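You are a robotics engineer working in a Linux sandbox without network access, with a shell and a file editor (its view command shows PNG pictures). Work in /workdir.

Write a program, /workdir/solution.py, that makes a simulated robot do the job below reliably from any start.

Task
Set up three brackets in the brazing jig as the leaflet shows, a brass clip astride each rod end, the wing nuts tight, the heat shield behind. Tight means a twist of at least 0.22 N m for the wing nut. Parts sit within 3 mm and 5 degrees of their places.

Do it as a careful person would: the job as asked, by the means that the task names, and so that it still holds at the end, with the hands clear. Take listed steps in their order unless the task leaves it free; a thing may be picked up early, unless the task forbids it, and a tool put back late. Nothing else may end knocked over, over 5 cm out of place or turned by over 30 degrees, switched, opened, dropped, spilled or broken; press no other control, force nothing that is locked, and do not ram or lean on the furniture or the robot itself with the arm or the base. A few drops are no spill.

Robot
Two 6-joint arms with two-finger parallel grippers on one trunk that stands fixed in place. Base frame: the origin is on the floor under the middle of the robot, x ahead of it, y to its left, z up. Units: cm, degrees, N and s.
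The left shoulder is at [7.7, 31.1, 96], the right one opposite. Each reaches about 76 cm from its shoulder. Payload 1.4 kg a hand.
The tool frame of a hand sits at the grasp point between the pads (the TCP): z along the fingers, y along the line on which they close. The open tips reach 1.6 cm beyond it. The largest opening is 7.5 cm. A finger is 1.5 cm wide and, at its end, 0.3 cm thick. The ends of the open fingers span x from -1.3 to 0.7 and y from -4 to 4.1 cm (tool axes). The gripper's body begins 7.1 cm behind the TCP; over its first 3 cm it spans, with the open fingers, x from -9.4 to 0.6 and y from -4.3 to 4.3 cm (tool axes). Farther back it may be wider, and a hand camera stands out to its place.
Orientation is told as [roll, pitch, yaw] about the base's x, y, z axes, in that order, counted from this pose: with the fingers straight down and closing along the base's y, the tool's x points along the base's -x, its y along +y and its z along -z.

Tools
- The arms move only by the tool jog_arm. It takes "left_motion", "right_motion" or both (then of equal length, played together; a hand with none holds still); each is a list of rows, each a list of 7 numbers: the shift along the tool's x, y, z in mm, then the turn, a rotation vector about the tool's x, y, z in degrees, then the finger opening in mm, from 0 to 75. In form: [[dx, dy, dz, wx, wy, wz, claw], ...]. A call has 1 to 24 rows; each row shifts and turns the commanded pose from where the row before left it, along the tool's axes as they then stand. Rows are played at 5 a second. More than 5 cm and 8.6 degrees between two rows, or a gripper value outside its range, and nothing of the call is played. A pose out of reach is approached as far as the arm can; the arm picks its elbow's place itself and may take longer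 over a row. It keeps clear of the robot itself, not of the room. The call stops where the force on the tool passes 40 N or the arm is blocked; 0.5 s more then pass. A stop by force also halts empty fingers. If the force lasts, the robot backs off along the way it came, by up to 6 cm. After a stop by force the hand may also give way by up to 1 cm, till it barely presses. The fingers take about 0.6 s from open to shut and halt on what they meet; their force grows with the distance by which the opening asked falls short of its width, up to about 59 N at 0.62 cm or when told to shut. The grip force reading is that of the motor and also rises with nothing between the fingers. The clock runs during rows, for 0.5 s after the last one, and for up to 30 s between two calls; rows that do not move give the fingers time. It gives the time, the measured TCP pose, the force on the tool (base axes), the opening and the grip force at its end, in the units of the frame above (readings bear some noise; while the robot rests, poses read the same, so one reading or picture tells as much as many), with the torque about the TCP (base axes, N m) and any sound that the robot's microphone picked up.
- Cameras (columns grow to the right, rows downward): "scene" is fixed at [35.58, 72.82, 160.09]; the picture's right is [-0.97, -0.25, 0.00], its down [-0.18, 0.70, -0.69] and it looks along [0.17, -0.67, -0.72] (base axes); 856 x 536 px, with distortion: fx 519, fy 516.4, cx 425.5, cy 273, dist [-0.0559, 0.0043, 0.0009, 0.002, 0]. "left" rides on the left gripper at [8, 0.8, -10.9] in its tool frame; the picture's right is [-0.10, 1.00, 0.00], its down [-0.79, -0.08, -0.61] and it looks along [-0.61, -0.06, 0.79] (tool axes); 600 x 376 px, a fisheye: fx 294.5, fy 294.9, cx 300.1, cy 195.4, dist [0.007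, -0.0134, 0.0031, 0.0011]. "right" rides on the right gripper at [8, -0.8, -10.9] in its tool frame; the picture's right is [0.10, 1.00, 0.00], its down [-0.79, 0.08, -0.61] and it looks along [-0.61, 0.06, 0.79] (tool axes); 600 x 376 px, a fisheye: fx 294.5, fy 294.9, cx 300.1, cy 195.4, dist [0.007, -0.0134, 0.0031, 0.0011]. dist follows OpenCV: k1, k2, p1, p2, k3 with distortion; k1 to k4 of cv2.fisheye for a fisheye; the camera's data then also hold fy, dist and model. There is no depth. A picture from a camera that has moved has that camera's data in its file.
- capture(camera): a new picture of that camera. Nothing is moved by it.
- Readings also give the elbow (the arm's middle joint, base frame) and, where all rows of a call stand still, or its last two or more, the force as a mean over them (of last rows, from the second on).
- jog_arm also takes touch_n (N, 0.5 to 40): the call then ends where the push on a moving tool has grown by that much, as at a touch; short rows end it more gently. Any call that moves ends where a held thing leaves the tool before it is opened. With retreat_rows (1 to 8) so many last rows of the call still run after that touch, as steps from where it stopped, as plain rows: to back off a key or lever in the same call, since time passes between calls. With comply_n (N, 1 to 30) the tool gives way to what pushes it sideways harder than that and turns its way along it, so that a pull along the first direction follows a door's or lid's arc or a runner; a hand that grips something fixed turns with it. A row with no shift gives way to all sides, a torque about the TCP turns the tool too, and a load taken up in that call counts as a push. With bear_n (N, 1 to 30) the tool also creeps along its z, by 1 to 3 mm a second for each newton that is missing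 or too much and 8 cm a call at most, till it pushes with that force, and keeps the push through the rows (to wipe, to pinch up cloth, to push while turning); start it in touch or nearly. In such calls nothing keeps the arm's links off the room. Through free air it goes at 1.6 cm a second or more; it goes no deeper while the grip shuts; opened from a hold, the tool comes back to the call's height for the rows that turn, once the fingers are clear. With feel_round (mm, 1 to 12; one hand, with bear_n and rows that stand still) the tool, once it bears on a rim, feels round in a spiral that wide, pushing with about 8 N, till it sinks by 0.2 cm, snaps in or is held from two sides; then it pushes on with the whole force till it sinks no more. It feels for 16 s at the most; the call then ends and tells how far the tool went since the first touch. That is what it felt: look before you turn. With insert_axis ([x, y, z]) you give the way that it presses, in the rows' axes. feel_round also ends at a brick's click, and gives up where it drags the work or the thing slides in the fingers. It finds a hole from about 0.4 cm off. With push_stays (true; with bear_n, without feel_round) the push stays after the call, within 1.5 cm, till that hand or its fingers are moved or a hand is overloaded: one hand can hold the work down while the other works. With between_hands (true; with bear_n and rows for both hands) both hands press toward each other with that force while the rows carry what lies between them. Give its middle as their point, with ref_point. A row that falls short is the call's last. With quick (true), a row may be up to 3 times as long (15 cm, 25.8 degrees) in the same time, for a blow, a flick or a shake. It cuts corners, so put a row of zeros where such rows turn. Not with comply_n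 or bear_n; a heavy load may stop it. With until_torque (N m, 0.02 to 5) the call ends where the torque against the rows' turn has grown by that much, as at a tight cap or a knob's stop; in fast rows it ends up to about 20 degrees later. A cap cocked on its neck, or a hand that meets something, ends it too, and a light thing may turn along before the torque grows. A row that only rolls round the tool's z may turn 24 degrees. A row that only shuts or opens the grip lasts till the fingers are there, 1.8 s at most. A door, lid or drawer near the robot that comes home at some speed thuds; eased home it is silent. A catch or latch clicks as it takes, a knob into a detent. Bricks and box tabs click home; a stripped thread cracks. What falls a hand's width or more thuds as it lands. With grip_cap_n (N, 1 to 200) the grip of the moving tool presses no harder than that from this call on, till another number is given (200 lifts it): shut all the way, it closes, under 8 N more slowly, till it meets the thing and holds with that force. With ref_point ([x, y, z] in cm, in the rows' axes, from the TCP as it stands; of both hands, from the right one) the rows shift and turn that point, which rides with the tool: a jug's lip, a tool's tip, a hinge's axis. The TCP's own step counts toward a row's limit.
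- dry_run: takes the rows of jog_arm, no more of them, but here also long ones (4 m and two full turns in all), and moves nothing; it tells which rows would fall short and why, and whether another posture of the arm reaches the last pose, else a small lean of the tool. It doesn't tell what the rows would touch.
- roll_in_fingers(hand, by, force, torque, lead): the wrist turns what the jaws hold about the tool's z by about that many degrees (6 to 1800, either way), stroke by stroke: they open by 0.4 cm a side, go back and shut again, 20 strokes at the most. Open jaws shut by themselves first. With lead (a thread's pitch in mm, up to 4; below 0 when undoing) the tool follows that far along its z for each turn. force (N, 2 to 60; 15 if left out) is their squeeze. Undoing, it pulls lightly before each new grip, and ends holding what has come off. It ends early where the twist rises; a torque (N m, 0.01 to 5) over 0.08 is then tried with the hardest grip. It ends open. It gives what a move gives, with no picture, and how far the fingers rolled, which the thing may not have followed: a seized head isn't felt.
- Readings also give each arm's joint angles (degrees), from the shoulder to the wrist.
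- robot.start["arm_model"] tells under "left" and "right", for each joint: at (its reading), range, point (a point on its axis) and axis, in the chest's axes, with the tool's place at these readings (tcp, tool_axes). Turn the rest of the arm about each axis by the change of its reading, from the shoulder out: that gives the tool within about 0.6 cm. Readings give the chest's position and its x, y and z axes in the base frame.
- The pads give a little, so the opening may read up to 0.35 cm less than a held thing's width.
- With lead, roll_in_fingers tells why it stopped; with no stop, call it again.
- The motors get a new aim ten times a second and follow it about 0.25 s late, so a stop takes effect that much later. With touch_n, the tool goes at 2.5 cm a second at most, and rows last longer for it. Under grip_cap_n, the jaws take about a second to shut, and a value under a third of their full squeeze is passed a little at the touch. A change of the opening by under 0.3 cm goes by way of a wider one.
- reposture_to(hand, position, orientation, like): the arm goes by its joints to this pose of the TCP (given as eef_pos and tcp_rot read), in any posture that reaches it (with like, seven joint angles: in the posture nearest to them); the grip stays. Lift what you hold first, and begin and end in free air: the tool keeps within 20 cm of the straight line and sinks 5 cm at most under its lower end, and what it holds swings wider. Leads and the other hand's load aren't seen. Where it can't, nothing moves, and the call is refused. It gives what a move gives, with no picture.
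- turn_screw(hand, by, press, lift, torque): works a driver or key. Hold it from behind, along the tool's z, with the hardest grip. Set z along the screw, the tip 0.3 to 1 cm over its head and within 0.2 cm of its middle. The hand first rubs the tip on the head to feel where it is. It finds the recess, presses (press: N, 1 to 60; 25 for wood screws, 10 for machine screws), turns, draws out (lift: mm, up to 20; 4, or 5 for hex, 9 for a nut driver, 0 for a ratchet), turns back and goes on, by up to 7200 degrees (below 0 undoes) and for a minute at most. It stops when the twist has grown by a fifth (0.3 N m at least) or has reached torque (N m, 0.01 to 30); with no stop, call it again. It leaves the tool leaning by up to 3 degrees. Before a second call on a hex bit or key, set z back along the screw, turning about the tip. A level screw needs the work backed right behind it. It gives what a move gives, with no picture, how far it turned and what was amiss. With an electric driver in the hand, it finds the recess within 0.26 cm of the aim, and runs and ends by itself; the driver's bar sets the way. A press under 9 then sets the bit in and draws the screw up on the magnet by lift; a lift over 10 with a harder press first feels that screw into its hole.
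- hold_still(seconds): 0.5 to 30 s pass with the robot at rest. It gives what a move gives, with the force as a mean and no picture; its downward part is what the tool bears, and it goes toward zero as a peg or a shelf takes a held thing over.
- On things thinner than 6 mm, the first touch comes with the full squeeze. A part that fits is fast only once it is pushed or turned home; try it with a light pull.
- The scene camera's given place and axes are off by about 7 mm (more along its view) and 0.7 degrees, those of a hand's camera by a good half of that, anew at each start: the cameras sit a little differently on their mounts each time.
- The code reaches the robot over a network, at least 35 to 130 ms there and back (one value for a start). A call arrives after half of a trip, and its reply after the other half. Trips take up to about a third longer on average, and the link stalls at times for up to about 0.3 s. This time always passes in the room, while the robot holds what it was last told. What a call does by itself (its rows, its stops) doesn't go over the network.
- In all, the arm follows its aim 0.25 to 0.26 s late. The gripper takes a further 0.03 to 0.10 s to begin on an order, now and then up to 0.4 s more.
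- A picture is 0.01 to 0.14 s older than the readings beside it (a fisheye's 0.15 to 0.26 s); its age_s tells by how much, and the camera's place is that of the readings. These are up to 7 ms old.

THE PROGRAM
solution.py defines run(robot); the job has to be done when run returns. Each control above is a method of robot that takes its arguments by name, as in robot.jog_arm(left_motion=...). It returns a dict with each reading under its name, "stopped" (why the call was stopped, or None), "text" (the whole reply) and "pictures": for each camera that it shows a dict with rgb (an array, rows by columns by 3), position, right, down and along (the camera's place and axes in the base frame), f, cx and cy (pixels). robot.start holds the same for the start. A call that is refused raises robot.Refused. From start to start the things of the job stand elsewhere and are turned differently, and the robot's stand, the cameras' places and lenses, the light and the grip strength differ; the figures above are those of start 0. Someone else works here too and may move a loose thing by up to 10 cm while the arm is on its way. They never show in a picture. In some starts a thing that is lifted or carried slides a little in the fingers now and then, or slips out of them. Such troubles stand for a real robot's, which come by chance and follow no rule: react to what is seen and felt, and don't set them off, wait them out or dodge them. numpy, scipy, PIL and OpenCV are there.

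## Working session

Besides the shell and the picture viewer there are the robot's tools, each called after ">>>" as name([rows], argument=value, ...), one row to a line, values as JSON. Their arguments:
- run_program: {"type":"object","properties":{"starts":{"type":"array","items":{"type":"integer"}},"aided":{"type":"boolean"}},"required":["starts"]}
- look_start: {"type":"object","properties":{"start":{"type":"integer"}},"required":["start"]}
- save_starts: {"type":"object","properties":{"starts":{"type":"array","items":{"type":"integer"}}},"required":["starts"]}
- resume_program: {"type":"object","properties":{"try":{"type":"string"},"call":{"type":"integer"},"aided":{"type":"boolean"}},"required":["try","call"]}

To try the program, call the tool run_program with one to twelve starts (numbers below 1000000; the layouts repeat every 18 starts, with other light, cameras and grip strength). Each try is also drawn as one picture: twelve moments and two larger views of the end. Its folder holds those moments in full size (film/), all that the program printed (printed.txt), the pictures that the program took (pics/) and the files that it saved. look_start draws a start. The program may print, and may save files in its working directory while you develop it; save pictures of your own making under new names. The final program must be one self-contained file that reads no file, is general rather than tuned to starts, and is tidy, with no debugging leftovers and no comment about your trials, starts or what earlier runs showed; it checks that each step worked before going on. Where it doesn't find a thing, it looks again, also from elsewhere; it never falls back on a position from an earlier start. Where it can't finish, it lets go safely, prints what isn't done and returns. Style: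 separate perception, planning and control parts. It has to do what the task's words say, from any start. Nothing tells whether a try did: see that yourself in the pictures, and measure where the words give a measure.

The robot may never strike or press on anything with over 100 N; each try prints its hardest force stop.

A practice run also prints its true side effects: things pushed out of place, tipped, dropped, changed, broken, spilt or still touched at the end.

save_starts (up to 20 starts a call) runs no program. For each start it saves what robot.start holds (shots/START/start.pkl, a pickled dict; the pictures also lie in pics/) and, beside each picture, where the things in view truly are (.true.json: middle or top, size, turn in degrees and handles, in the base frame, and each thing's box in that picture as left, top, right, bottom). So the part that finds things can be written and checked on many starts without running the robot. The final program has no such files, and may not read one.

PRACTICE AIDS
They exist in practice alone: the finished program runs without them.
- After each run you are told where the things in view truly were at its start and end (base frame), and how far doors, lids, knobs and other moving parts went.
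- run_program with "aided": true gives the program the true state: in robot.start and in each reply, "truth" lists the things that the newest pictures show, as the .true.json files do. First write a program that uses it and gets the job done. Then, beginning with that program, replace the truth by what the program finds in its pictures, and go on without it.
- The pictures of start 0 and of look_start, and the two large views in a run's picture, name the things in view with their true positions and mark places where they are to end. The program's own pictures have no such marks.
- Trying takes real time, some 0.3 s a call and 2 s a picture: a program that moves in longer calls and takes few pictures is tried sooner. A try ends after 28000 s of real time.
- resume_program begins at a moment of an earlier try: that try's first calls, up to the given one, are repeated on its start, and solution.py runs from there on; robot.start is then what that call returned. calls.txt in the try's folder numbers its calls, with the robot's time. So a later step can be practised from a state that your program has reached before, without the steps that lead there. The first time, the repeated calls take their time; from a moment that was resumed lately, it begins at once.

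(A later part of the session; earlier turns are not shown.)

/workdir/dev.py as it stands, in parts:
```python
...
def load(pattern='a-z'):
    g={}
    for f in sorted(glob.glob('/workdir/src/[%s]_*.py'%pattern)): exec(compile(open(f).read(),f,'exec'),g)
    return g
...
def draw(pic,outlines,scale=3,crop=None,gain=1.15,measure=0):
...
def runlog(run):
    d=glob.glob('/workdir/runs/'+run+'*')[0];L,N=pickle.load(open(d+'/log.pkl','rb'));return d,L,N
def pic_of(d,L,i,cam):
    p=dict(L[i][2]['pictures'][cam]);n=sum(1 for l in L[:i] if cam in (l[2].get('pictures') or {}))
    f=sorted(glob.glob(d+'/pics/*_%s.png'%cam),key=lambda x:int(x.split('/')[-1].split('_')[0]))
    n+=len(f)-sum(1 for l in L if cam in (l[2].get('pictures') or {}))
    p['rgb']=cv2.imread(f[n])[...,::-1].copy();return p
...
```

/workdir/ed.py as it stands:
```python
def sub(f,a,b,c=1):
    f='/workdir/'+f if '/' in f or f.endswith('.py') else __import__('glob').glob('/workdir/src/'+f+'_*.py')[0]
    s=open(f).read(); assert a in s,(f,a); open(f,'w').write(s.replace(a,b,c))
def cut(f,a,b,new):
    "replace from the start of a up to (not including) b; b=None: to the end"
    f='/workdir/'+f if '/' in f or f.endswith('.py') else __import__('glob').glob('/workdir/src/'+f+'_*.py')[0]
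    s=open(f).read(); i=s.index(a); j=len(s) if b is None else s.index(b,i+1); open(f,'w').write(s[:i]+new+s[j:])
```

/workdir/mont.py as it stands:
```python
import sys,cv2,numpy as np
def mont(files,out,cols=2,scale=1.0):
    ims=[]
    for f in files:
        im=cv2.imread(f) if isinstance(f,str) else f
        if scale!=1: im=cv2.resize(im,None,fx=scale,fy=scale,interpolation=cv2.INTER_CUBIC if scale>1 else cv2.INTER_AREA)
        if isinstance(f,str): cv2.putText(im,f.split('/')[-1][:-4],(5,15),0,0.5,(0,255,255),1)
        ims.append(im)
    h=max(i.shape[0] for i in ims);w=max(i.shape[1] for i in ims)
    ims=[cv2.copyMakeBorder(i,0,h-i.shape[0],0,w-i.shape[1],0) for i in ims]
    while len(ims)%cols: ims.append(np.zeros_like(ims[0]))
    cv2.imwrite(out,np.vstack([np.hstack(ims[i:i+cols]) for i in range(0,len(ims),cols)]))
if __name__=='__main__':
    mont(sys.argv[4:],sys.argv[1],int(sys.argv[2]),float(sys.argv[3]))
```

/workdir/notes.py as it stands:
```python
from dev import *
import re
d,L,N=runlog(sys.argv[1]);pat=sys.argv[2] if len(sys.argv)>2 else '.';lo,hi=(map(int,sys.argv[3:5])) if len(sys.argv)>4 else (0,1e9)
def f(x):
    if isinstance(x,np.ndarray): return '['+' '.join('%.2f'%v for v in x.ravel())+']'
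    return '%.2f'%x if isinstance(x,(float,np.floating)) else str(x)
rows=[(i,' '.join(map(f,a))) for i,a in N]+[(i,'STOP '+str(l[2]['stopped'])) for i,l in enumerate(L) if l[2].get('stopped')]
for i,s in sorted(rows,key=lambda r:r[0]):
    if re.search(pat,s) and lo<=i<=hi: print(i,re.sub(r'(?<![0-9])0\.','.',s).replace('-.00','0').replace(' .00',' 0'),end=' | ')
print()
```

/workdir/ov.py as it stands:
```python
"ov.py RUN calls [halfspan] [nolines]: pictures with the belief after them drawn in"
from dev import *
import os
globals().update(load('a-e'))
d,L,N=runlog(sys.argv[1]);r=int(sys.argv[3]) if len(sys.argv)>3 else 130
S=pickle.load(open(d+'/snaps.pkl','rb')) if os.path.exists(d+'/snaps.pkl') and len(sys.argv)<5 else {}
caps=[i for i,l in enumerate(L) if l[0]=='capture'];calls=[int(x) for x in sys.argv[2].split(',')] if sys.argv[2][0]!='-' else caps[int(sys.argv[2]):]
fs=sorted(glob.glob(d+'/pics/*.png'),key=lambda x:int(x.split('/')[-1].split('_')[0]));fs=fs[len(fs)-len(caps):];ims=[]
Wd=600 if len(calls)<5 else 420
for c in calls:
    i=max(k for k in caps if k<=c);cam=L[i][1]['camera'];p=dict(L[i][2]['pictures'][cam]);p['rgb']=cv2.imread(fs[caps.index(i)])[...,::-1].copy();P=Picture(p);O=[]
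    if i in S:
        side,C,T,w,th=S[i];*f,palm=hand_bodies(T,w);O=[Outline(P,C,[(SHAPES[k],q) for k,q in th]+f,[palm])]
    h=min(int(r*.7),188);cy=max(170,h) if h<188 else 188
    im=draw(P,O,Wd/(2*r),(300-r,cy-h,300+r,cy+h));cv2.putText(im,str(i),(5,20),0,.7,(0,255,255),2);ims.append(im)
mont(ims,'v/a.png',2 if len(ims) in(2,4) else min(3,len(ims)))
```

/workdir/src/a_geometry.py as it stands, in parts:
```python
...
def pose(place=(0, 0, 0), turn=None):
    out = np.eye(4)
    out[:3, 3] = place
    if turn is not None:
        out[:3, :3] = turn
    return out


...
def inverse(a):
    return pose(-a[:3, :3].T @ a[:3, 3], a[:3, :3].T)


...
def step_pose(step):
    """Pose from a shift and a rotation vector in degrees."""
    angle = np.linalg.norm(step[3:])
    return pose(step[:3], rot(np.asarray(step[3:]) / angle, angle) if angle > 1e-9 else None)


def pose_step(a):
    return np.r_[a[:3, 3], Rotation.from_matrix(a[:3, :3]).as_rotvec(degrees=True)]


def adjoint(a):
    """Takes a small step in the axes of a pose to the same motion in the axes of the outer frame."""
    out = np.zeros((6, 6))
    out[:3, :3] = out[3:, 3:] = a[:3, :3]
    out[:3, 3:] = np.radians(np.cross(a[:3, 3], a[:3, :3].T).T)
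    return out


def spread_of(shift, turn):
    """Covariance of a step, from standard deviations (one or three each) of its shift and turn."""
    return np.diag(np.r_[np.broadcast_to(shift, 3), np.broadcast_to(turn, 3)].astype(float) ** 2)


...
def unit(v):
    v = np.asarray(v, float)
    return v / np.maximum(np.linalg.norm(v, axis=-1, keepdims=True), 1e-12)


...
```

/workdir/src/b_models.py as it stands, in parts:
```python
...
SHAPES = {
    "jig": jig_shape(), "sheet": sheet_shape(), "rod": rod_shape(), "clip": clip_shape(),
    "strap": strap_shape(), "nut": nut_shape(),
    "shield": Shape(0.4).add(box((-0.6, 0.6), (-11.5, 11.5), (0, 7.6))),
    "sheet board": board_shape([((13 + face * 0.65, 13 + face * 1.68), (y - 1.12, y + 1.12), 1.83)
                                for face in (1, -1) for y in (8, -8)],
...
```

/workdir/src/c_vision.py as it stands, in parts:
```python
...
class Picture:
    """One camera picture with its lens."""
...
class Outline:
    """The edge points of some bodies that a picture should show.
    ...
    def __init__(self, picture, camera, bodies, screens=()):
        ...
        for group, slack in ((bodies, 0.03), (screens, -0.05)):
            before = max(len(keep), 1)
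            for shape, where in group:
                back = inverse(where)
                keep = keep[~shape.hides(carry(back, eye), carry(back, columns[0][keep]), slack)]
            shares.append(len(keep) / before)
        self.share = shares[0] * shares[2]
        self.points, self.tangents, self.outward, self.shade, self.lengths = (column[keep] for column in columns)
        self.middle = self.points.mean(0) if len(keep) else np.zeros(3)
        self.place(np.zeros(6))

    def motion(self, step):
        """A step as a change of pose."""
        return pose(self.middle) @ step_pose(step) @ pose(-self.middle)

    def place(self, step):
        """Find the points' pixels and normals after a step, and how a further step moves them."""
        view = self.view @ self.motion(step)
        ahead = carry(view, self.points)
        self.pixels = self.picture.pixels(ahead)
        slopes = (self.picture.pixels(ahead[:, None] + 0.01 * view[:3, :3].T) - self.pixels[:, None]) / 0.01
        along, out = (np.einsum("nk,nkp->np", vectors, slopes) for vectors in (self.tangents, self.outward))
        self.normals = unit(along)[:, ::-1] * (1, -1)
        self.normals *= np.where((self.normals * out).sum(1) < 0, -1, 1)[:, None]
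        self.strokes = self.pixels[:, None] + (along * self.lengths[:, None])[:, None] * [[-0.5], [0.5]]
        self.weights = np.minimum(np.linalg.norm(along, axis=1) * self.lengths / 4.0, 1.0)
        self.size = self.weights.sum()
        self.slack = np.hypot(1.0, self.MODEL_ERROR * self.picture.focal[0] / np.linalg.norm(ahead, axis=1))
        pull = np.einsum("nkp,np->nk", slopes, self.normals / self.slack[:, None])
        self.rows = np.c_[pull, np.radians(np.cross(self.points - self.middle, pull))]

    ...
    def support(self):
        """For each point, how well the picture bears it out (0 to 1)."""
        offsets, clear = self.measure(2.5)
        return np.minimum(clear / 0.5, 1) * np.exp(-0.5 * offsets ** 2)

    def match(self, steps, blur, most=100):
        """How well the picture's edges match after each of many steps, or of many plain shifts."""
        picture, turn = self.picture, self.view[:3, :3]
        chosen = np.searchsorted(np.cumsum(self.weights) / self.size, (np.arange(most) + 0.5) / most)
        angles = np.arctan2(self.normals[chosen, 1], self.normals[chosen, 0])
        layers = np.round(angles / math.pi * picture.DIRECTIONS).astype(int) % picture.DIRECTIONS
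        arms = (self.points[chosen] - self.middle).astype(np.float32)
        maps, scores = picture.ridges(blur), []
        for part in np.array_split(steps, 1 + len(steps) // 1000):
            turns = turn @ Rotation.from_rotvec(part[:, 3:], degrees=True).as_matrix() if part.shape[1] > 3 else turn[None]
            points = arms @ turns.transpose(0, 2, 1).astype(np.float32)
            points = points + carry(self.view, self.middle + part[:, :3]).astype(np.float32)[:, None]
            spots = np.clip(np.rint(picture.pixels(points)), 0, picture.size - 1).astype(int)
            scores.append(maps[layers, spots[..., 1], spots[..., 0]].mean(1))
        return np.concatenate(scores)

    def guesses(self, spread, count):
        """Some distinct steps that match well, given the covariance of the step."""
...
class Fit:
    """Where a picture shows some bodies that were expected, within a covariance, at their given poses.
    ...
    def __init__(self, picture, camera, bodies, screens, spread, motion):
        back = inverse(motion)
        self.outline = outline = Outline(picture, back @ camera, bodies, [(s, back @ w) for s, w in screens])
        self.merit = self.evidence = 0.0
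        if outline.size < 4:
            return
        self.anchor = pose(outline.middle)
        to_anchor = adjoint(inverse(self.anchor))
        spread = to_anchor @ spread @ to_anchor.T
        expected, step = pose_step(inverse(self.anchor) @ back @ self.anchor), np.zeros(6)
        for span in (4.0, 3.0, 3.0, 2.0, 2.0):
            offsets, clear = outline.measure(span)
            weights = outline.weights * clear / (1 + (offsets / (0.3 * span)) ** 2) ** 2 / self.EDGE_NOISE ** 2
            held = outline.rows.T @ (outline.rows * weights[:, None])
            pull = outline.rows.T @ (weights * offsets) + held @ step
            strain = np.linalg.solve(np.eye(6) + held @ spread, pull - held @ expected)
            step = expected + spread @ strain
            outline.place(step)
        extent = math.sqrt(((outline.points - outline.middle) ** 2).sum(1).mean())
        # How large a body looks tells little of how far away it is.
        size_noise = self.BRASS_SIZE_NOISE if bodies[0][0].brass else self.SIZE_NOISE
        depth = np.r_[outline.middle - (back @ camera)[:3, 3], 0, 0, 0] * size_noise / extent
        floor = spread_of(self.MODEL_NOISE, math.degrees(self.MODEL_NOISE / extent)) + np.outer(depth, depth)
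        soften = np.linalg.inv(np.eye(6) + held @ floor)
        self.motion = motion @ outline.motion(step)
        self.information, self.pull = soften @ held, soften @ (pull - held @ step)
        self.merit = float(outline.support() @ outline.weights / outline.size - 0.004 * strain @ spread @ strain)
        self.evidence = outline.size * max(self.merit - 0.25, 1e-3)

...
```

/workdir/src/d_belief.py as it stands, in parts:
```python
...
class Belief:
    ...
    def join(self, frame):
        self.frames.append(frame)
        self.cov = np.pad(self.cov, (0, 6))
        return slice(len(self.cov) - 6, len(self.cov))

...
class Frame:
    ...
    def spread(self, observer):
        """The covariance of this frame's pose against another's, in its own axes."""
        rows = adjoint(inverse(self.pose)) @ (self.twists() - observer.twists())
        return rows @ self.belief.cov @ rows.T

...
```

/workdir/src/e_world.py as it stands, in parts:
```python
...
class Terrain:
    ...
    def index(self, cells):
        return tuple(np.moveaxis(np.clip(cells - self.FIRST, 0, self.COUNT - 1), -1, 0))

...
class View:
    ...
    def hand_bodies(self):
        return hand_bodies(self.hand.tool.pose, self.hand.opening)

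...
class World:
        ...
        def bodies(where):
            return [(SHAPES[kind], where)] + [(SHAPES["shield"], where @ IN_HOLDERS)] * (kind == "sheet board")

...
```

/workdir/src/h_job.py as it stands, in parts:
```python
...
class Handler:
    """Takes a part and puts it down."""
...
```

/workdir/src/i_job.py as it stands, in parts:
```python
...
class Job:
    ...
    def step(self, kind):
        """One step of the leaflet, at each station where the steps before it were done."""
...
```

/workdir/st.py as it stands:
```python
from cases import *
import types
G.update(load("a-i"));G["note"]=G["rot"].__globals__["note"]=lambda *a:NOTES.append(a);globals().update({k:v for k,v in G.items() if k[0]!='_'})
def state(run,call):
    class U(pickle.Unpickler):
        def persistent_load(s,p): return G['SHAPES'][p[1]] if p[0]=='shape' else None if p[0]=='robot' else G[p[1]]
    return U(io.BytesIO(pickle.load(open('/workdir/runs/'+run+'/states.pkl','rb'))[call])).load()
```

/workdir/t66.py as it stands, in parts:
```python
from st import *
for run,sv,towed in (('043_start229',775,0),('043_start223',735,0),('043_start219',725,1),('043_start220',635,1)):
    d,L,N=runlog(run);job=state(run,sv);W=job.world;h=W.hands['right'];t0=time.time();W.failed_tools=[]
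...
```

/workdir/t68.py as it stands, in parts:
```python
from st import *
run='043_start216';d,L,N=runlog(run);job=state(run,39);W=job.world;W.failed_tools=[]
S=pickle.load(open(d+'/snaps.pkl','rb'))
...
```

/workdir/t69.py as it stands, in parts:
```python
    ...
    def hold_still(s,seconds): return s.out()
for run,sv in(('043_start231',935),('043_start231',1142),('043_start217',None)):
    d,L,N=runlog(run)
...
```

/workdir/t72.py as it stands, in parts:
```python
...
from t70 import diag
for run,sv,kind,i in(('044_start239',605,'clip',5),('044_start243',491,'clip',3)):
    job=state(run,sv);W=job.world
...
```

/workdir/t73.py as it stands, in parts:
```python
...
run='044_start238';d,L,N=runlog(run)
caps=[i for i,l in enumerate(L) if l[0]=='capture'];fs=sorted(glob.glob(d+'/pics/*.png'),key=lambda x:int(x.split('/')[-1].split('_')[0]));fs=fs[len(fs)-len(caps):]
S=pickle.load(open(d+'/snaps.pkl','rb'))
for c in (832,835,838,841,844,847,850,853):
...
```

View /workdir/v/a.png

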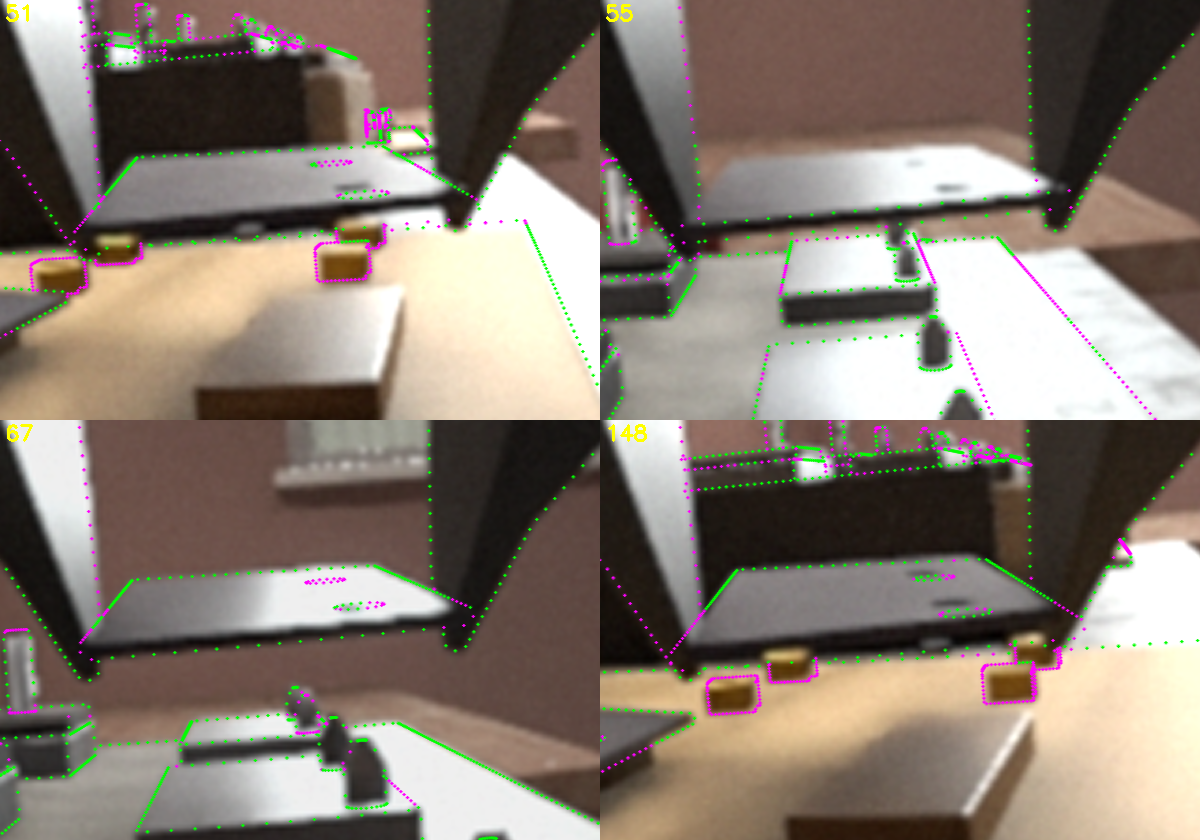

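```bash
cd /workdir; cat > t74.py <<'EOF'
from st import *
from dev import draw, mont
cases=[('043_start216',54),('043_start216',101),('043_start216',132),('043_start223',58),('043_start223',144),('043_start223',177),('043_start231',131),('044_start234',55),('044_start234',151),('044_start239',133),('044_start234',51),('044_start234',148)]
ims=[]
for run,c in cases:
    d,L,N=runlog(run);S=pickle.load(open(d+'/snaps.pkl','rb'))
    caps=[i for i,l in enumerate(L) if l[0]=='capture'];fs=sorted(glob.glob(d+'/pics/*.png'),key=lambda x:int(x.split('/')[-1].split('_')[0]));fs=fs[len(fs)-len(caps):]
    i=max(k for k in caps if k<=c);j=max(k for k in caps if k<i);cam=L[i][1]['camera'];p=dict(L[i][2]['pictures'][cam]);p['rgb']=cv2.imread(fs[caps.index(i)])[...,::-1].copy();P=Picture(p)
    if c in(51,148): j=i
    _,C,T,w,th=S[i];_,C0,T0,w0,th0=S[j]
    q0=min((q for k,q in th0 if k=='sheet'),key=lambda q:np.linalg.norm(q[:3,3]-T0[:3,3]));where=T@inverse(T0)@q0
    back=inverse(where);to=adjoint(back@T);spread=to@Handler.SLIDE@to.T+spread_of(.03,.3)
    scr=[(s,back@x) for s,x in hand_bodies(T,w)];cam_=back@C;b=[(SHAPES['sheet'],np.eye(4))]
    H=lambda m:(inverse(m)@cam_)[2,3]
    o=Outline(P,cam_,b,scr);tm=adjoint(pose(-o.middle))
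    steps=[np.zeros(6)]+o.guesses(tm@spread@tm.T,5)
    fits=[Fit(P,cam_,b,scr,spread,o.motion(s)) for s in steps];fits=[f for f in fits if f.evidence]
    print(run,c,'h0 %.1f'%H(np.eye(4)),' | '.join('%.2f %.0f h%.1f'%(f.merit,f.evidence,H(f.motion)) for f in fits))
    small=to@(0.1*Handler.SLIDE)@to.T+spread_of(.03,.3)
    f2=[Fit(P,cam_,b,scr,spread,step_pose(np.array([0,0,z,0,0,0.]))) for z in(-.2,-.1,.1,.2)];f2=[f for f in f2 if f.evidence]
    print('      z:',' | '.join('%.2f %.0f h%.1f'%(f.merit,f.evidence,H(f.motion)) for f in f2))
    ok=[f for f in fits+f2 if H(f.motion)>0.9] or fits;f=max(ok,key=lambda f:f.evidence);print('      ->',pose_step(f.motion).round(2))
    im=draw(P,[Outline(P,cam_,[(SHAPES['sheet'],f.motion)],scr)],420/160,(220,125,380,215));cv2.putText(im,run[-3:]+' %d'%c,(5,20),0,.7,(0,255,255),2);ims.append(im)
mont(ims,'v/a.png',3)
EOF
python3 t74.py
```

```text
043_start216 54 h0 1.7 0.51 17 h1.9 | 0.84 28 h0.1 | 0.81 27 h0.1 | 0.81 28 h0.1 | 0.81 27 h0.1 | 0.83 27 h0.1
      z: 0.39 9 h1.9 | 0.42 11 h1.9 | 0.51 16 h1.7 | 0.58 19 h1.4
      -> [ 0.01 -0.07  0.15  0.49 -0.46  0.08]
043_start216 101 h0 2.8 0.27 1 h3.0 | 0.56 18 h-0.2 | 0.45 16 h2.3 | 0.57 18 h-0.2 | 0.57 19 h-0.2 | 0.33 5 h-0.0
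      z: 0.35 8 h2.9 | 0.34 7 h2.8 | 0.28 2 h2.6 | 0.29 3 h2.4
      -> [-0.47  0.61 -0.48  2.38  2.75 -0.73]
043_start216 132 h0 3.3 0.22 0 h3.7 | 0.85 24 h0.1 | 0.38 8 h3.4 | 0.44 9 h-0.1 | 0.38 9 h6.6 | 0.85 25 h0.1
      z: 0.22 0 h3.4 | 0.22 0 h3.2 | 0.25 0 h3.3 | 0.32 4 h3.1
      -> [ -0.19  -0.16   3.37 -20.39   0.73  -2.08]
043_start223 58 h0 2.6 0.47 13 h2.6 | 0.88 28 h0.1 | 0.88 28 h0.1 | 0.88 28 h0.1 | 0.88 27 h0.1 | 0.88 28 h0.1
      z: 0.44 12 h2.9 | 0.48 14 h2.4 | 0.49 14 h2.4 | 0.50 15 h2.5
      -> [-0.01  0.16  0.23 -0.31 -0.19 -0.08]
043_start223 144 h0 0.1 0.17 0 h0.2 | 0.55 15 h-1.6 | 0.35 8 h6.6 | 0.45 9 h-0.6 | 0.31 4 h4.2 | 0.12 0 h-9.5
      z: 0.30 2 h0.4 | 0.24 0 h0.6 | 0.53 11 h0.0 | 0.50 11 h-0.1
      -> [ -0.19   1.03   2.85 -30.03  -1.21  -1.67]
043_start223 177 h0 2.0 0.30 3 h2.1 | 0.58 16 h-0.2 | 0.53 13 h-0.3 | 0.91 32 h0.2 | 0.55 14 h-0.2 | 0.38 10 h7.0
      z: 0.31 4 h2.2 | 0.36 7 h1.9 | 0.47 14 h1.8 | 0.33 5 h1.7
      -> [ 0.01 -0.02  0.08  0.37  0.18  0.35]
043_start231 131 h0 2.2 0.59 20 h2.1 | 0.93 30 h0.1 | 0.91 30 h0.1 | 0.92 30 h0.1 | 0.31 2 h-0.9 | 0.91 30 h0.1
      z: 0.47 14 h2.6 | 0.55 19 h2.5 | 0.72 28 h1.9 | 0.70 27 h2.1
      -> [ 0.1  -0.3   0.07  0.63 -0.27  1.07]
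044_start234 55 h0 2.1 0.55 19 h2.2 | 0.85 28 h0.1 | 0.84 28 h0.1 | 0.84 28 h0.1 | 0.61 15 h0.1 | 0.83 27 h0.1
      z: 0.61 23 h2.4 | 0.63 24 h2.4 | 0.74 30 h1.9 | 0.58 21 h2.3
      -> [ 0.05 -0.43  0.02  0.66  0.34  0.76]
044_start234 151 h0 2.3 0.62 24 h2.5 | 0.86 28 h0.1 | 0.79 32 h2.2 | 0.59 15 h-0.1 | 0.85 28 h0.1 | 0.34 4 h-1.6
      z: 0.50 16 h2.6 | 0.60 23 h2.5 | 0.64 25 h2.0 | 0.64 25 h1.9
      -> [ 0.05 -1.   -0.04  0.43  1.04  0.4 ]
044_start239 133 h0 2.4 0.56 20 h2.3 | 0.84 27 h0.1 | 0.88 27 h0.1 | 0.82 27 h0.1 | 0.56 16 h-2.0 | 0.83 28 h0.1
      z: 0.51 17 h2.7 | 0.50 17 h2.6 | 0.54 19 h2.1 | 0.39 9 h2.5
      -> [-0.01 -0.04 -0.01  0.23  0.48 -0.07]
044_start234 51 h0 2.1 0.65 25 h2.2 | 0.55 14 h0.2 | 0.72 22 h-0.3 | 0.55 14 h0.2 | 0.73 23 h0.4 | 0.68 23 h1.6
      z: 0.55 20 h2.6 | 0.63 24 h2.3 | 0.61 22 h1.8 | 0.57 20 h1.7
      -> [ 0.04 -0.15 -0.01 -0.24  0.23  0.59]
044_start234 148 h0 2.3 0.71 30 h2.4 | 0.60 16 h-0.2 | 0.33 4 h0.7 | 0.68 21 h0.4 | 0.37 6 h-2.5 | 0.61 16 h0.5
      z: 0.55 20 h2.8 | 0.69 29 h2.6 | 0.60 22 h2.3 | 0.55 19 h1.9
      -> [ 0.   -0.28 -0.03 -0.46  0.02  0.01]
```

View /workdir/v/a.png

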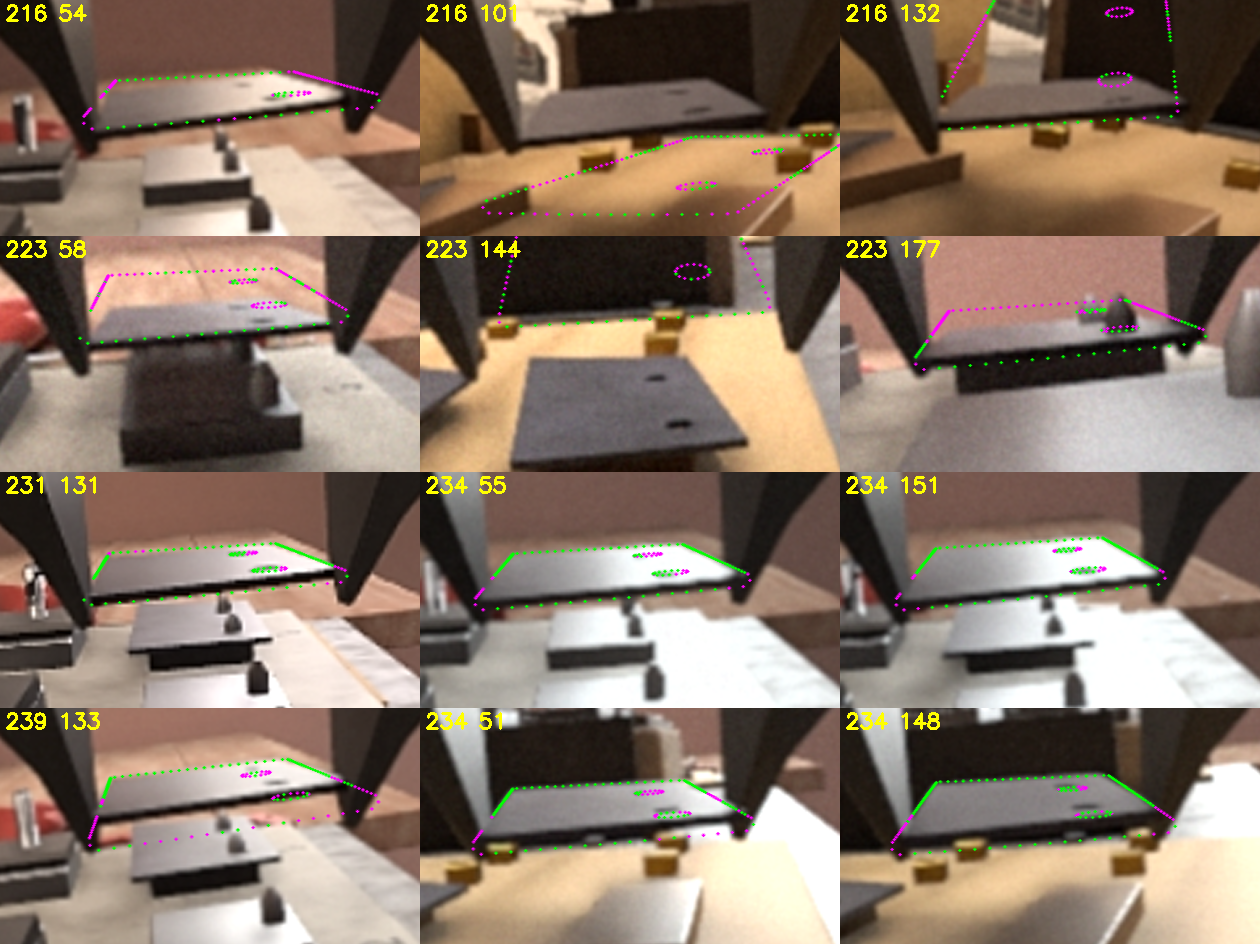

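```bash
cd /workdir; cp src/c_vision.py bak/c_0355.py; python3 - <<'EOF'
from ed import *
sub('c','''        self.middle = self.points.mean(0) if len(keep) else np.zeros(3)
''','''        self.middle = self.points.mean(0) if len(keep) else np.zeros(3)
        self.eye, self.face = eye, bodies[0][1][:3, 2] if bodies[0][0] is SHAPES["sheet"] else None
''')
sub('c','''    def place(self, step):''','''    def credit(self, steps):
        """What a match is worth after each of some steps: little for a sheet seen edge on, which fits any long edge."""
        if self.face is None or steps.shape[1] == 3:
            return np.ones(len(steps))
        faces = Rotation.from_rotvec(steps[:, 3:], degrees=True).apply(self.face)
        return np.minimum(0.3 + 0.7 * np.abs(((self.eye - self.middle - steps[:, :3]) * faces).sum(1)), 1.0)

    def place(self, step):''')
sub('c','return np.concatenate(scores)\n','return np.concatenate(scores) * self.credit(steps)\n')
sub('c','''        self.merit = float(outline.support() @ outline.weights / outline.size - 0.004 * strain @ spread @ strain)
''','''        borne_out = outline.support() @ outline.weights / outline.size * outline.credit(step[None])[0]
        self.merit = float(borne_out - 0.004 * strain @ spread @ strain)
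''')
sub('t74.py','ok=[f for f in fits+f2 if H(f.motion)>0.9] or fits;','ok=fits;')
sub('t74.py',"""    print('      z:',""","""    0 and print('      z:',""")
EOF
python3 t74.py
```

```text
043_start216 54 h0 1.7 0.51 17 h1.9 | 0.29 2 h0.1 | 0.70 27 h1.5 | 0.30 3 h-0.4 | 0.51 17 h2.1 | 0.28 1 h-2.3
      -> [ 0.2  -0.54  0.11  0.3  -0.98  2.68]
043_start216 101 h0 2.8 0.27 1 h3.0 | 0.38 7 h-0.5 | 0.45 16 h2.3 | 0.38 7 h-0.4 | 0.39 8 h-0.5 | 0.30 3 h-0.3
      -> [-0.47  0.61 -0.48  2.38  2.75 -0.73]
043_start216 132 h0 3.3 0.22 0 h3.7 | 0.36 7 h3.8 | 0.53 14 h1.5 | 0.22 0 h-0.3 | 0.38 9 h6.6 | 0.29 3 h4.8
      -> [ 0.05 -0.11  1.79  0.3  -1.25 -0.28]
043_start223 58 h0 2.6 0.47 13 h2.6 | 0.40 7 h-0.5 | 0.79 24 h1.1 | 0.78 24 h1.1 | 0.32 3 h-0.4 | 0.29 2 h-4.5
      -> [-0.02  0.06 -0.29  5.51 -0.2  -0.22]
043_start223 144 h0 0.1 0.07 0 h0.2 | 0.33 4 h-3.6 | 0.43 14 h5.8 | 0.39 10 h4.7 | 0.05 0 h11.0 | 0.37 7 h-3.2
      -> [ -0.16   0.72   2.55 -25.99  -1.19  -1.4 ]
043_start223 177 h0 2.0 0.30 3 h2.1 | 0.79 27 h-1.0 | 0.78 27 h1.2 | 0.57 16 h-1.2 | 0.54 15 h-1.2 | 0.79 27 h-1.0
      -> [-0.07  0.36 -1.01 13.53  0.22 -1.27]
043_start231 131 h0 2.2 0.59 20 h2.1 | 0.18 0 h0.2 | 0.67 24 h1.7 | 0.56 15 h-1.8 | 0.48 11 h-2.5 | 0.63 23 h2.3
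      -> [ 0.04 -0.34  0.14  1.01 -1.83 -0.  ]
044_start234 55 h0 2.1 0.55 19 h2.2 | 0.27 1 h-0.3 | 0.73 28 h1.6 | 0.57 16 h-2.0 | 0.24 0 h-3.1 | 0.62 23 h1.9
      -> [ 0.06 -0.86  0.04  1.61  0.16  1.09]
044_start234 151 h0 2.3 0.62 24 h2.5 | 0.34 4 h-0.5 | 0.71 27 h1.8 | 0.53 15 h-2.6 | 0.66 20 h-2.2 | 0.50 14 h1.7
      -> [ 0.04 -1.14  0.01  1.46  0.94  0.71]
044_start239 133 h0 2.4 0.56 20 h2.3 | 0.25 0 h-0.2 | 0.60 22 h2.7 | 0.22 0 h-0.1 | 0.56 16 h-2.0 | 0.41 8 h0.9
      -> [ 0.17 -0.87  0.46 -2.49 -0.64  2.64]
044_start234 51 h0 2.1 0.65 25 h2.2 | 0.37 6 h-0.3 | 0.33 4 h1.2 | 0.33 4 h-0.5 | 0.32 3 h-0.6 | 0.69 24 h1.6
      -> [ 0.04 -0.15 -0.01 -0.24  0.23  0.59]
044_start234 148 h0 2.3 0.71 30 h2.4 | 0.43 8 h-0.6 | 0.69 26 h1.7 | 0.48 13 h-2.9 | 0.30 2 h-2.3 | 0.41 8 h0.7
      -> [ 0.   -0.28 -0.03 -0.46  0.02  0.01]
```

View /workdir/v/a.png

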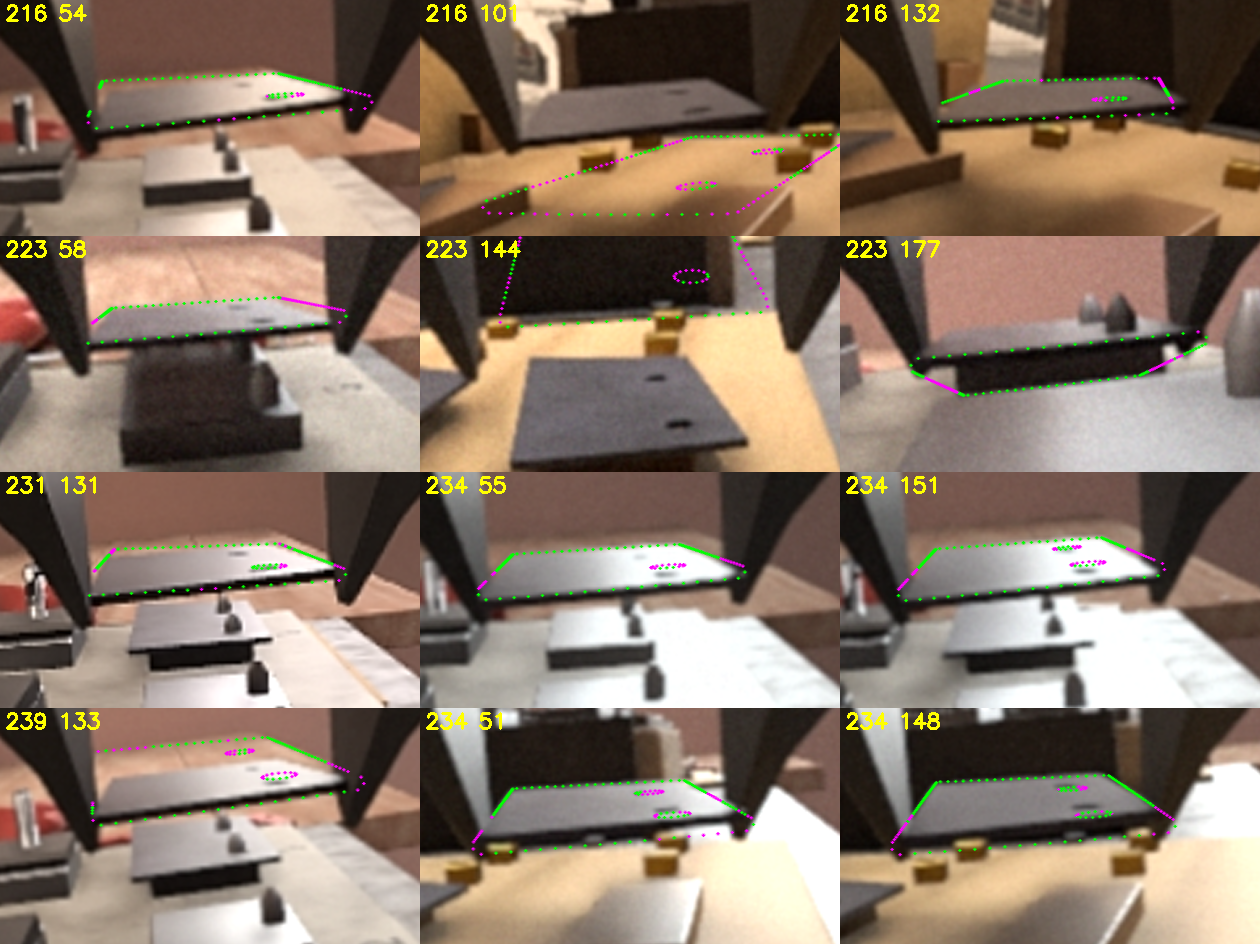

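```bash
cd /workdir; python3 - <<'EOF'
from ed import *
sub('t74.py',"+spread_of(.03,.3)\n    scr","+spread_of((.03,1.0,.03),.3)\n    scr")
sub('t74.py',"""    steps=[np.zeros(6)]+o.guesses(tm@spread@tm.T,5)
""","""    steps=[np.zeros(6)]+o.guesses(tm@spread@tm.T,5)
    if len(sys.argv)>1:
        ray=unit(o.middle-cam_[:3,3]);steps+=[np.r_[k*ray+dz*Z,r,0,0] for k in(.7,1.4,2.1) for dz in(-.15,0,.15) for r in (-2,2)]
""")
sub('t74.py',"for f in fits))\n    small","for f in sorted(fits,key=lambda f:-f.evidence)[:5]))\n    small")
EOF
python3 t74.py; python3 t74.py 1
```

```text
043_start216 54 h0 1.7 0.70 25 h1.8 | 0.52 17 h2.0 | 0.54 14 h-1.8 | 0.44 9 h-0.9 | 0.25 0 h-0.1
      -> [ 0.21 -2.48 -0.01 -0.18  1.45  1.76]
043_start216 101 h0 2.8 0.44 14 h3.1 | 0.43 10 h-0.5 | 0.42 10 h-0.5 | 0.42 9 h-0.5 | 0.33 4 h-0.3
      -> [-0.18 -1.2  -0.84  1.17  1.71  0.57]
043_start216 132 h0 3.3 0.44 12 h7.8 | 0.43 11 h2.8 | 0.22 0 h3.6 | 0.21 0 h-0.2 | 0.20 0 h0.1
      -> [ -0.35  -1.84   3.34 -21.82  -2.44  -3.08]
043_start223 58 h0 2.6 0.93 30 h1.5 | 0.92 29 h1.4 | 0.46 13 h2.6 | 0.44 8 h-0.6 | 0.40 7 h-0.5
      -> [ 0.04 -1.9  -0.59  4.96 -0.23  0.17]
043_start223 144 h0 0.1 0.46 13 h3.1 | 0.32 6 h7.8 | 0.38 6 h-0.7 | 0.27 1 h-7.2 | 0.21 0 h3.0
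      -> [ -0.11  -1.16   1.49 -12.63  -1.46  -0.21]
043_start223 177 h0 2.0 0.73 27 h1.4 | 0.75 25 h-1.1 | 0.43 8 h-1.7 | 0.41 8 h-1.5 | 0.30 3 h2.0
      -> [-0.02 -0.45 -0.85  4.87  0.91  0.12]
043_start231 131 h0 2.2 0.73 28 h1.8 | 0.60 21 h2.2 | 0.51 13 h-2.0 | 0.29 2 h0.1 | 0.27 1 h0.0
      -> [ 0.06 -0.81  0.09  0.84 -1.54  0.09]
044_start234 55 h0 2.1 0.81 31 h1.8 | 0.56 19 h2.2 | 0.57 16 h-2.4 | 0.51 14 h-3.0 | 0.54 14 h-2.1
      -> [ 0.04 -1.74 -0.05  1.23  0.29  0.5 ]
044_start234 151 h0 2.3 0.83 33 h2.0 | 0.63 25 h2.6 | 0.53 14 h-2.5 | 0.30 2 h0.7 | 0.30 2 h-0.4
      -> [ 0.06 -1.95 -0.07  1.1   1.09  0.56]
044_start239 133 h0 2.4 0.67 25 h2.6 | 0.58 22 h1.6 | 0.55 20 h2.3 | 0.64 19 h-2.3 | 0.23 0 h-0.2
      -> [ 0.17 -1.87  0.45 -2.05 -0.26  1.93]
044_start234 51 h0 2.1 0.77 29 h1.7 | 0.65 25 h2.2 | 0.51 17 h5.8 | 0.44 9 h-0.4 | 0.41 7 h-0.4
      -> [ 0.08 -1.21  0.01  1.39  0.32  0.91]
044_start234 148 h0 2.3 0.83 33 h2.0 | 0.72 31 h2.5 | 0.39 10 h1.0 | 0.45 9 h-0.9 | 0.37 6 h-2.5
      -> [ 0.08 -1.9  -0.06  1.06  1.12  0.79]
043_start216 54 h0 1.7 0.70 25 h1.8 | 0.78 24 h1.3 | 0.65 23 h2.0 | 0.76 23 h1.3 | 0.77 23 h1.3
      -> [ 0.21 -2.48 -0.01 -0.18  1.45  1.76]
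043_start216 101 h0 2.8 0.44 14 h3.1 | 0.40 11 h1.5 | 0.39 10 h1.6 | 0.43 10 h-0.5 | 0.38 10 h2.1
      -> [-0.18 -1.2  -0.84  1.17  1.71  0.57]
043_start216 132 h0 3.3 0.44 12 h7.8 | 0.43 11 h2.8 | 0.35 6 h2.3 | 0.35 6 h2.3 | 0.34 5 h2.3
      -> [ -0.35  -1.84   3.34 -21.82  -2.44  -3.08]
043_start223 58 h0 2.6 0.93 30 h1.5 | 0.92 29 h1.4 | 0.62 20 h1.8 | 0.59 19 h2.4 | 0.53 16 h2.1
      -> [ 0.04 -1.9  -0.59  4.96 -0.23  0.17]
043_start223 144 h0 0.1 0.54 14 h1.1 | 0.54 14 h1.1 | 0.46 13 h3.1 | 0.32 6 h7.8 | 0.38 6 h-0.7
      -> [ 0.05  0.83  0.13 -3.51 -0.82  0.45]
043_start223 177 h0 2.0 0.73 27 h1.1 | 0.74 27 h1.1 | 0.73 27 h1.4 | 0.73 26 h1.1 | 0.73 26 h1.1
      -> [-0.01  0.15 -0.16  3.53  0.33 -0.31]
043_start231 131 h0 2.2 0.93 36 h1.9 | 0.93 35 h1.9 | 0.93 35 h1.9 | 0.92 29 h1.6 | 0.91 29 h1.5
      -> [ 0.15 -0.99 -0.02  0.83  0.95  2.18]
044_start234 55 h0 2.1 0.81 31 h1.8 | 0.81 31 h2.0 | 0.83 31 h1.7 | 0.85 30 h1.7 | 0.82 30 h2.0
      -> [ 0.04 -1.74 -0.05  1.23  0.29  0.5 ]
044_start234 151 h0 2.3 0.85 35 h2.3 | 0.83 34 h2.3 | 0.82 34 h2.3 | 0.82 33 h2.3 | 0.83 33 h2.0
      -> [ 0.04 -1.32 -0.08  0.27  1.07  0.82]
044_start239 133 h0 2.4 0.85 32 h1.7 | 0.82 31 h1.7 | 0.82 31 h1.7 | 0.67 25 h2.6 | 0.64 22 h1.9
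      -> [ 0.01 -1.47 -0.02  2.12  0.13  0.15]
044_start234 51 h0 2.1 0.83 30 h1.6 | 0.77 29 h1.7 | 0.82 29 h1.6 | 0.80 29 h1.6 | 0.75 26 h1.7
      -> [ 0.05 -0.9   0.05  1.51  0.3   0.98]
044_start234 148 h0 2.3 0.83 33 h2.0 | 0.76 32 h2.6 | 0.74 31 h2.6 | 0.72 31 h2.5 | 0.85 30 h2.0
      -> [ 0.08 -1.9  -0.06  1.06  1.12  0.79]
```

View /workdir/v/a.png

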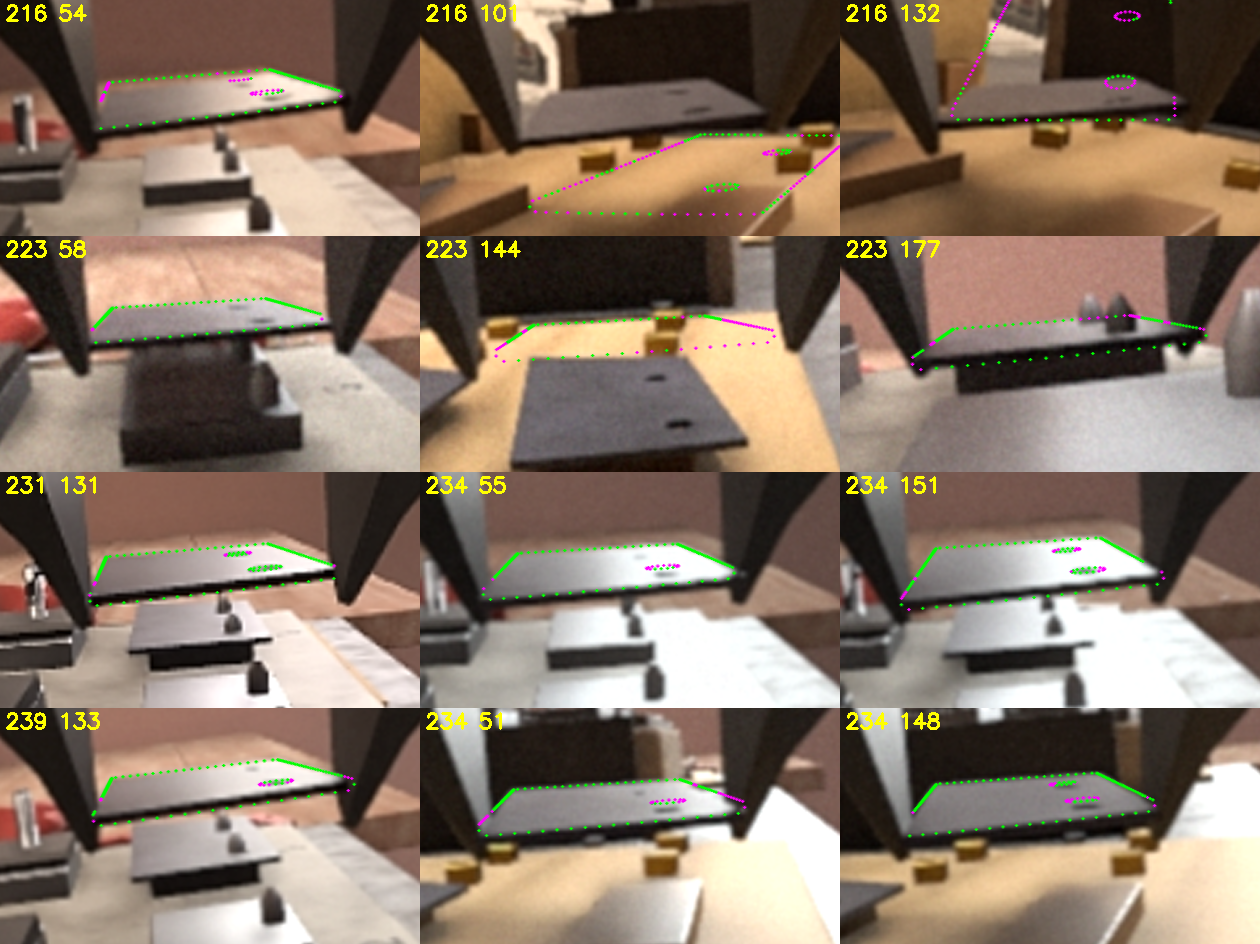

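```bash
cd /workdir; python3 notes.py 044_start234 '.' 36 52 | tr '|' '\n' | cut -c1-130;python3 notes.py 044_start239 '.' 112 134 | tr '|' '\n' | cut -c1-130; sed -n 40,52p runs/044_start234/calls.txt | cut -c1-200; python3 ov.py 044_start234 39,42,45,51,139,142 150
```

```text
36 fix sheet board .89 .90 
 39 fix sheet board .89 .90 
 39 saved 39 
 39 leg sheet 0 left 17.66 [48.72 35.71 75.89] 49.90 4.82 
 42 fix sheet board .82 .84 
 45 fix sheet board .86 .85 
 46 sink [-.03 -.02 .25] -.02 
 47 sink [.05 -.05 .03] .04 
 48 grip sheet 4.82 4.75 34.70 [-.05 .10 .08 -8.48 -.67 -5.84] 
 51 fix sheet board .80 .84 
 51 held sheet .62 [-1.56 .01 3.24 -98.34 -98.17 44.69] 
 
115 fix sheet board .93 .92 
 115 board [52.44 30.89 74.90] .33 
 115 saved 115 
 115 leg sheet 1 left 10.34 [48.95 36.02 75.90] 50.19 4.82 
 118 fix sheet board .89 .90 
 121 fix sheet board .89 .90 
 122 sink [.23 .19 1.04] .12 
 123 sink [-.16 -.10 .78] -.03 
 124 sink [-.14 -.01 .34] .09 
 125 sink [-.03 -.08 -.15] -.03 
 126 grip sheet 4.82 4.74 29.70 [.04 -.21 .26 -15.66 -.30 -12.23] 
 129 fix sheet board .86 .89 
 129 wider sheet .51 .61 [.05 -.13 .06 -3.11 2.23 1.14] 
 129 held sheet .61 [-1.56 .04 2.97 -100.52 -96.88 42.10] 
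 133 fix jig .76 .77 
 133 wider sheet .55 .87 [.01 .24 -.37 8.76 .18 .29] 
 133 held sheet .87 [-1.15 .03 3.10 -94.62 -90.91 48.07] 
 
40 104.0 s jog_arm
41 105.2 s hold_still
42 105.3 s capture
43 107.1 s jog_arm
44 108.2 s hold_still
45 108.3 s capture
46 110.0 s jog_arm
47 111.1 s jog_arm
48 112.5 s jog_arm
49 114.2 s jog_arm
50 115.3 s hold_still
51 115.4 s capture
52 121.3 s jog_arm
```

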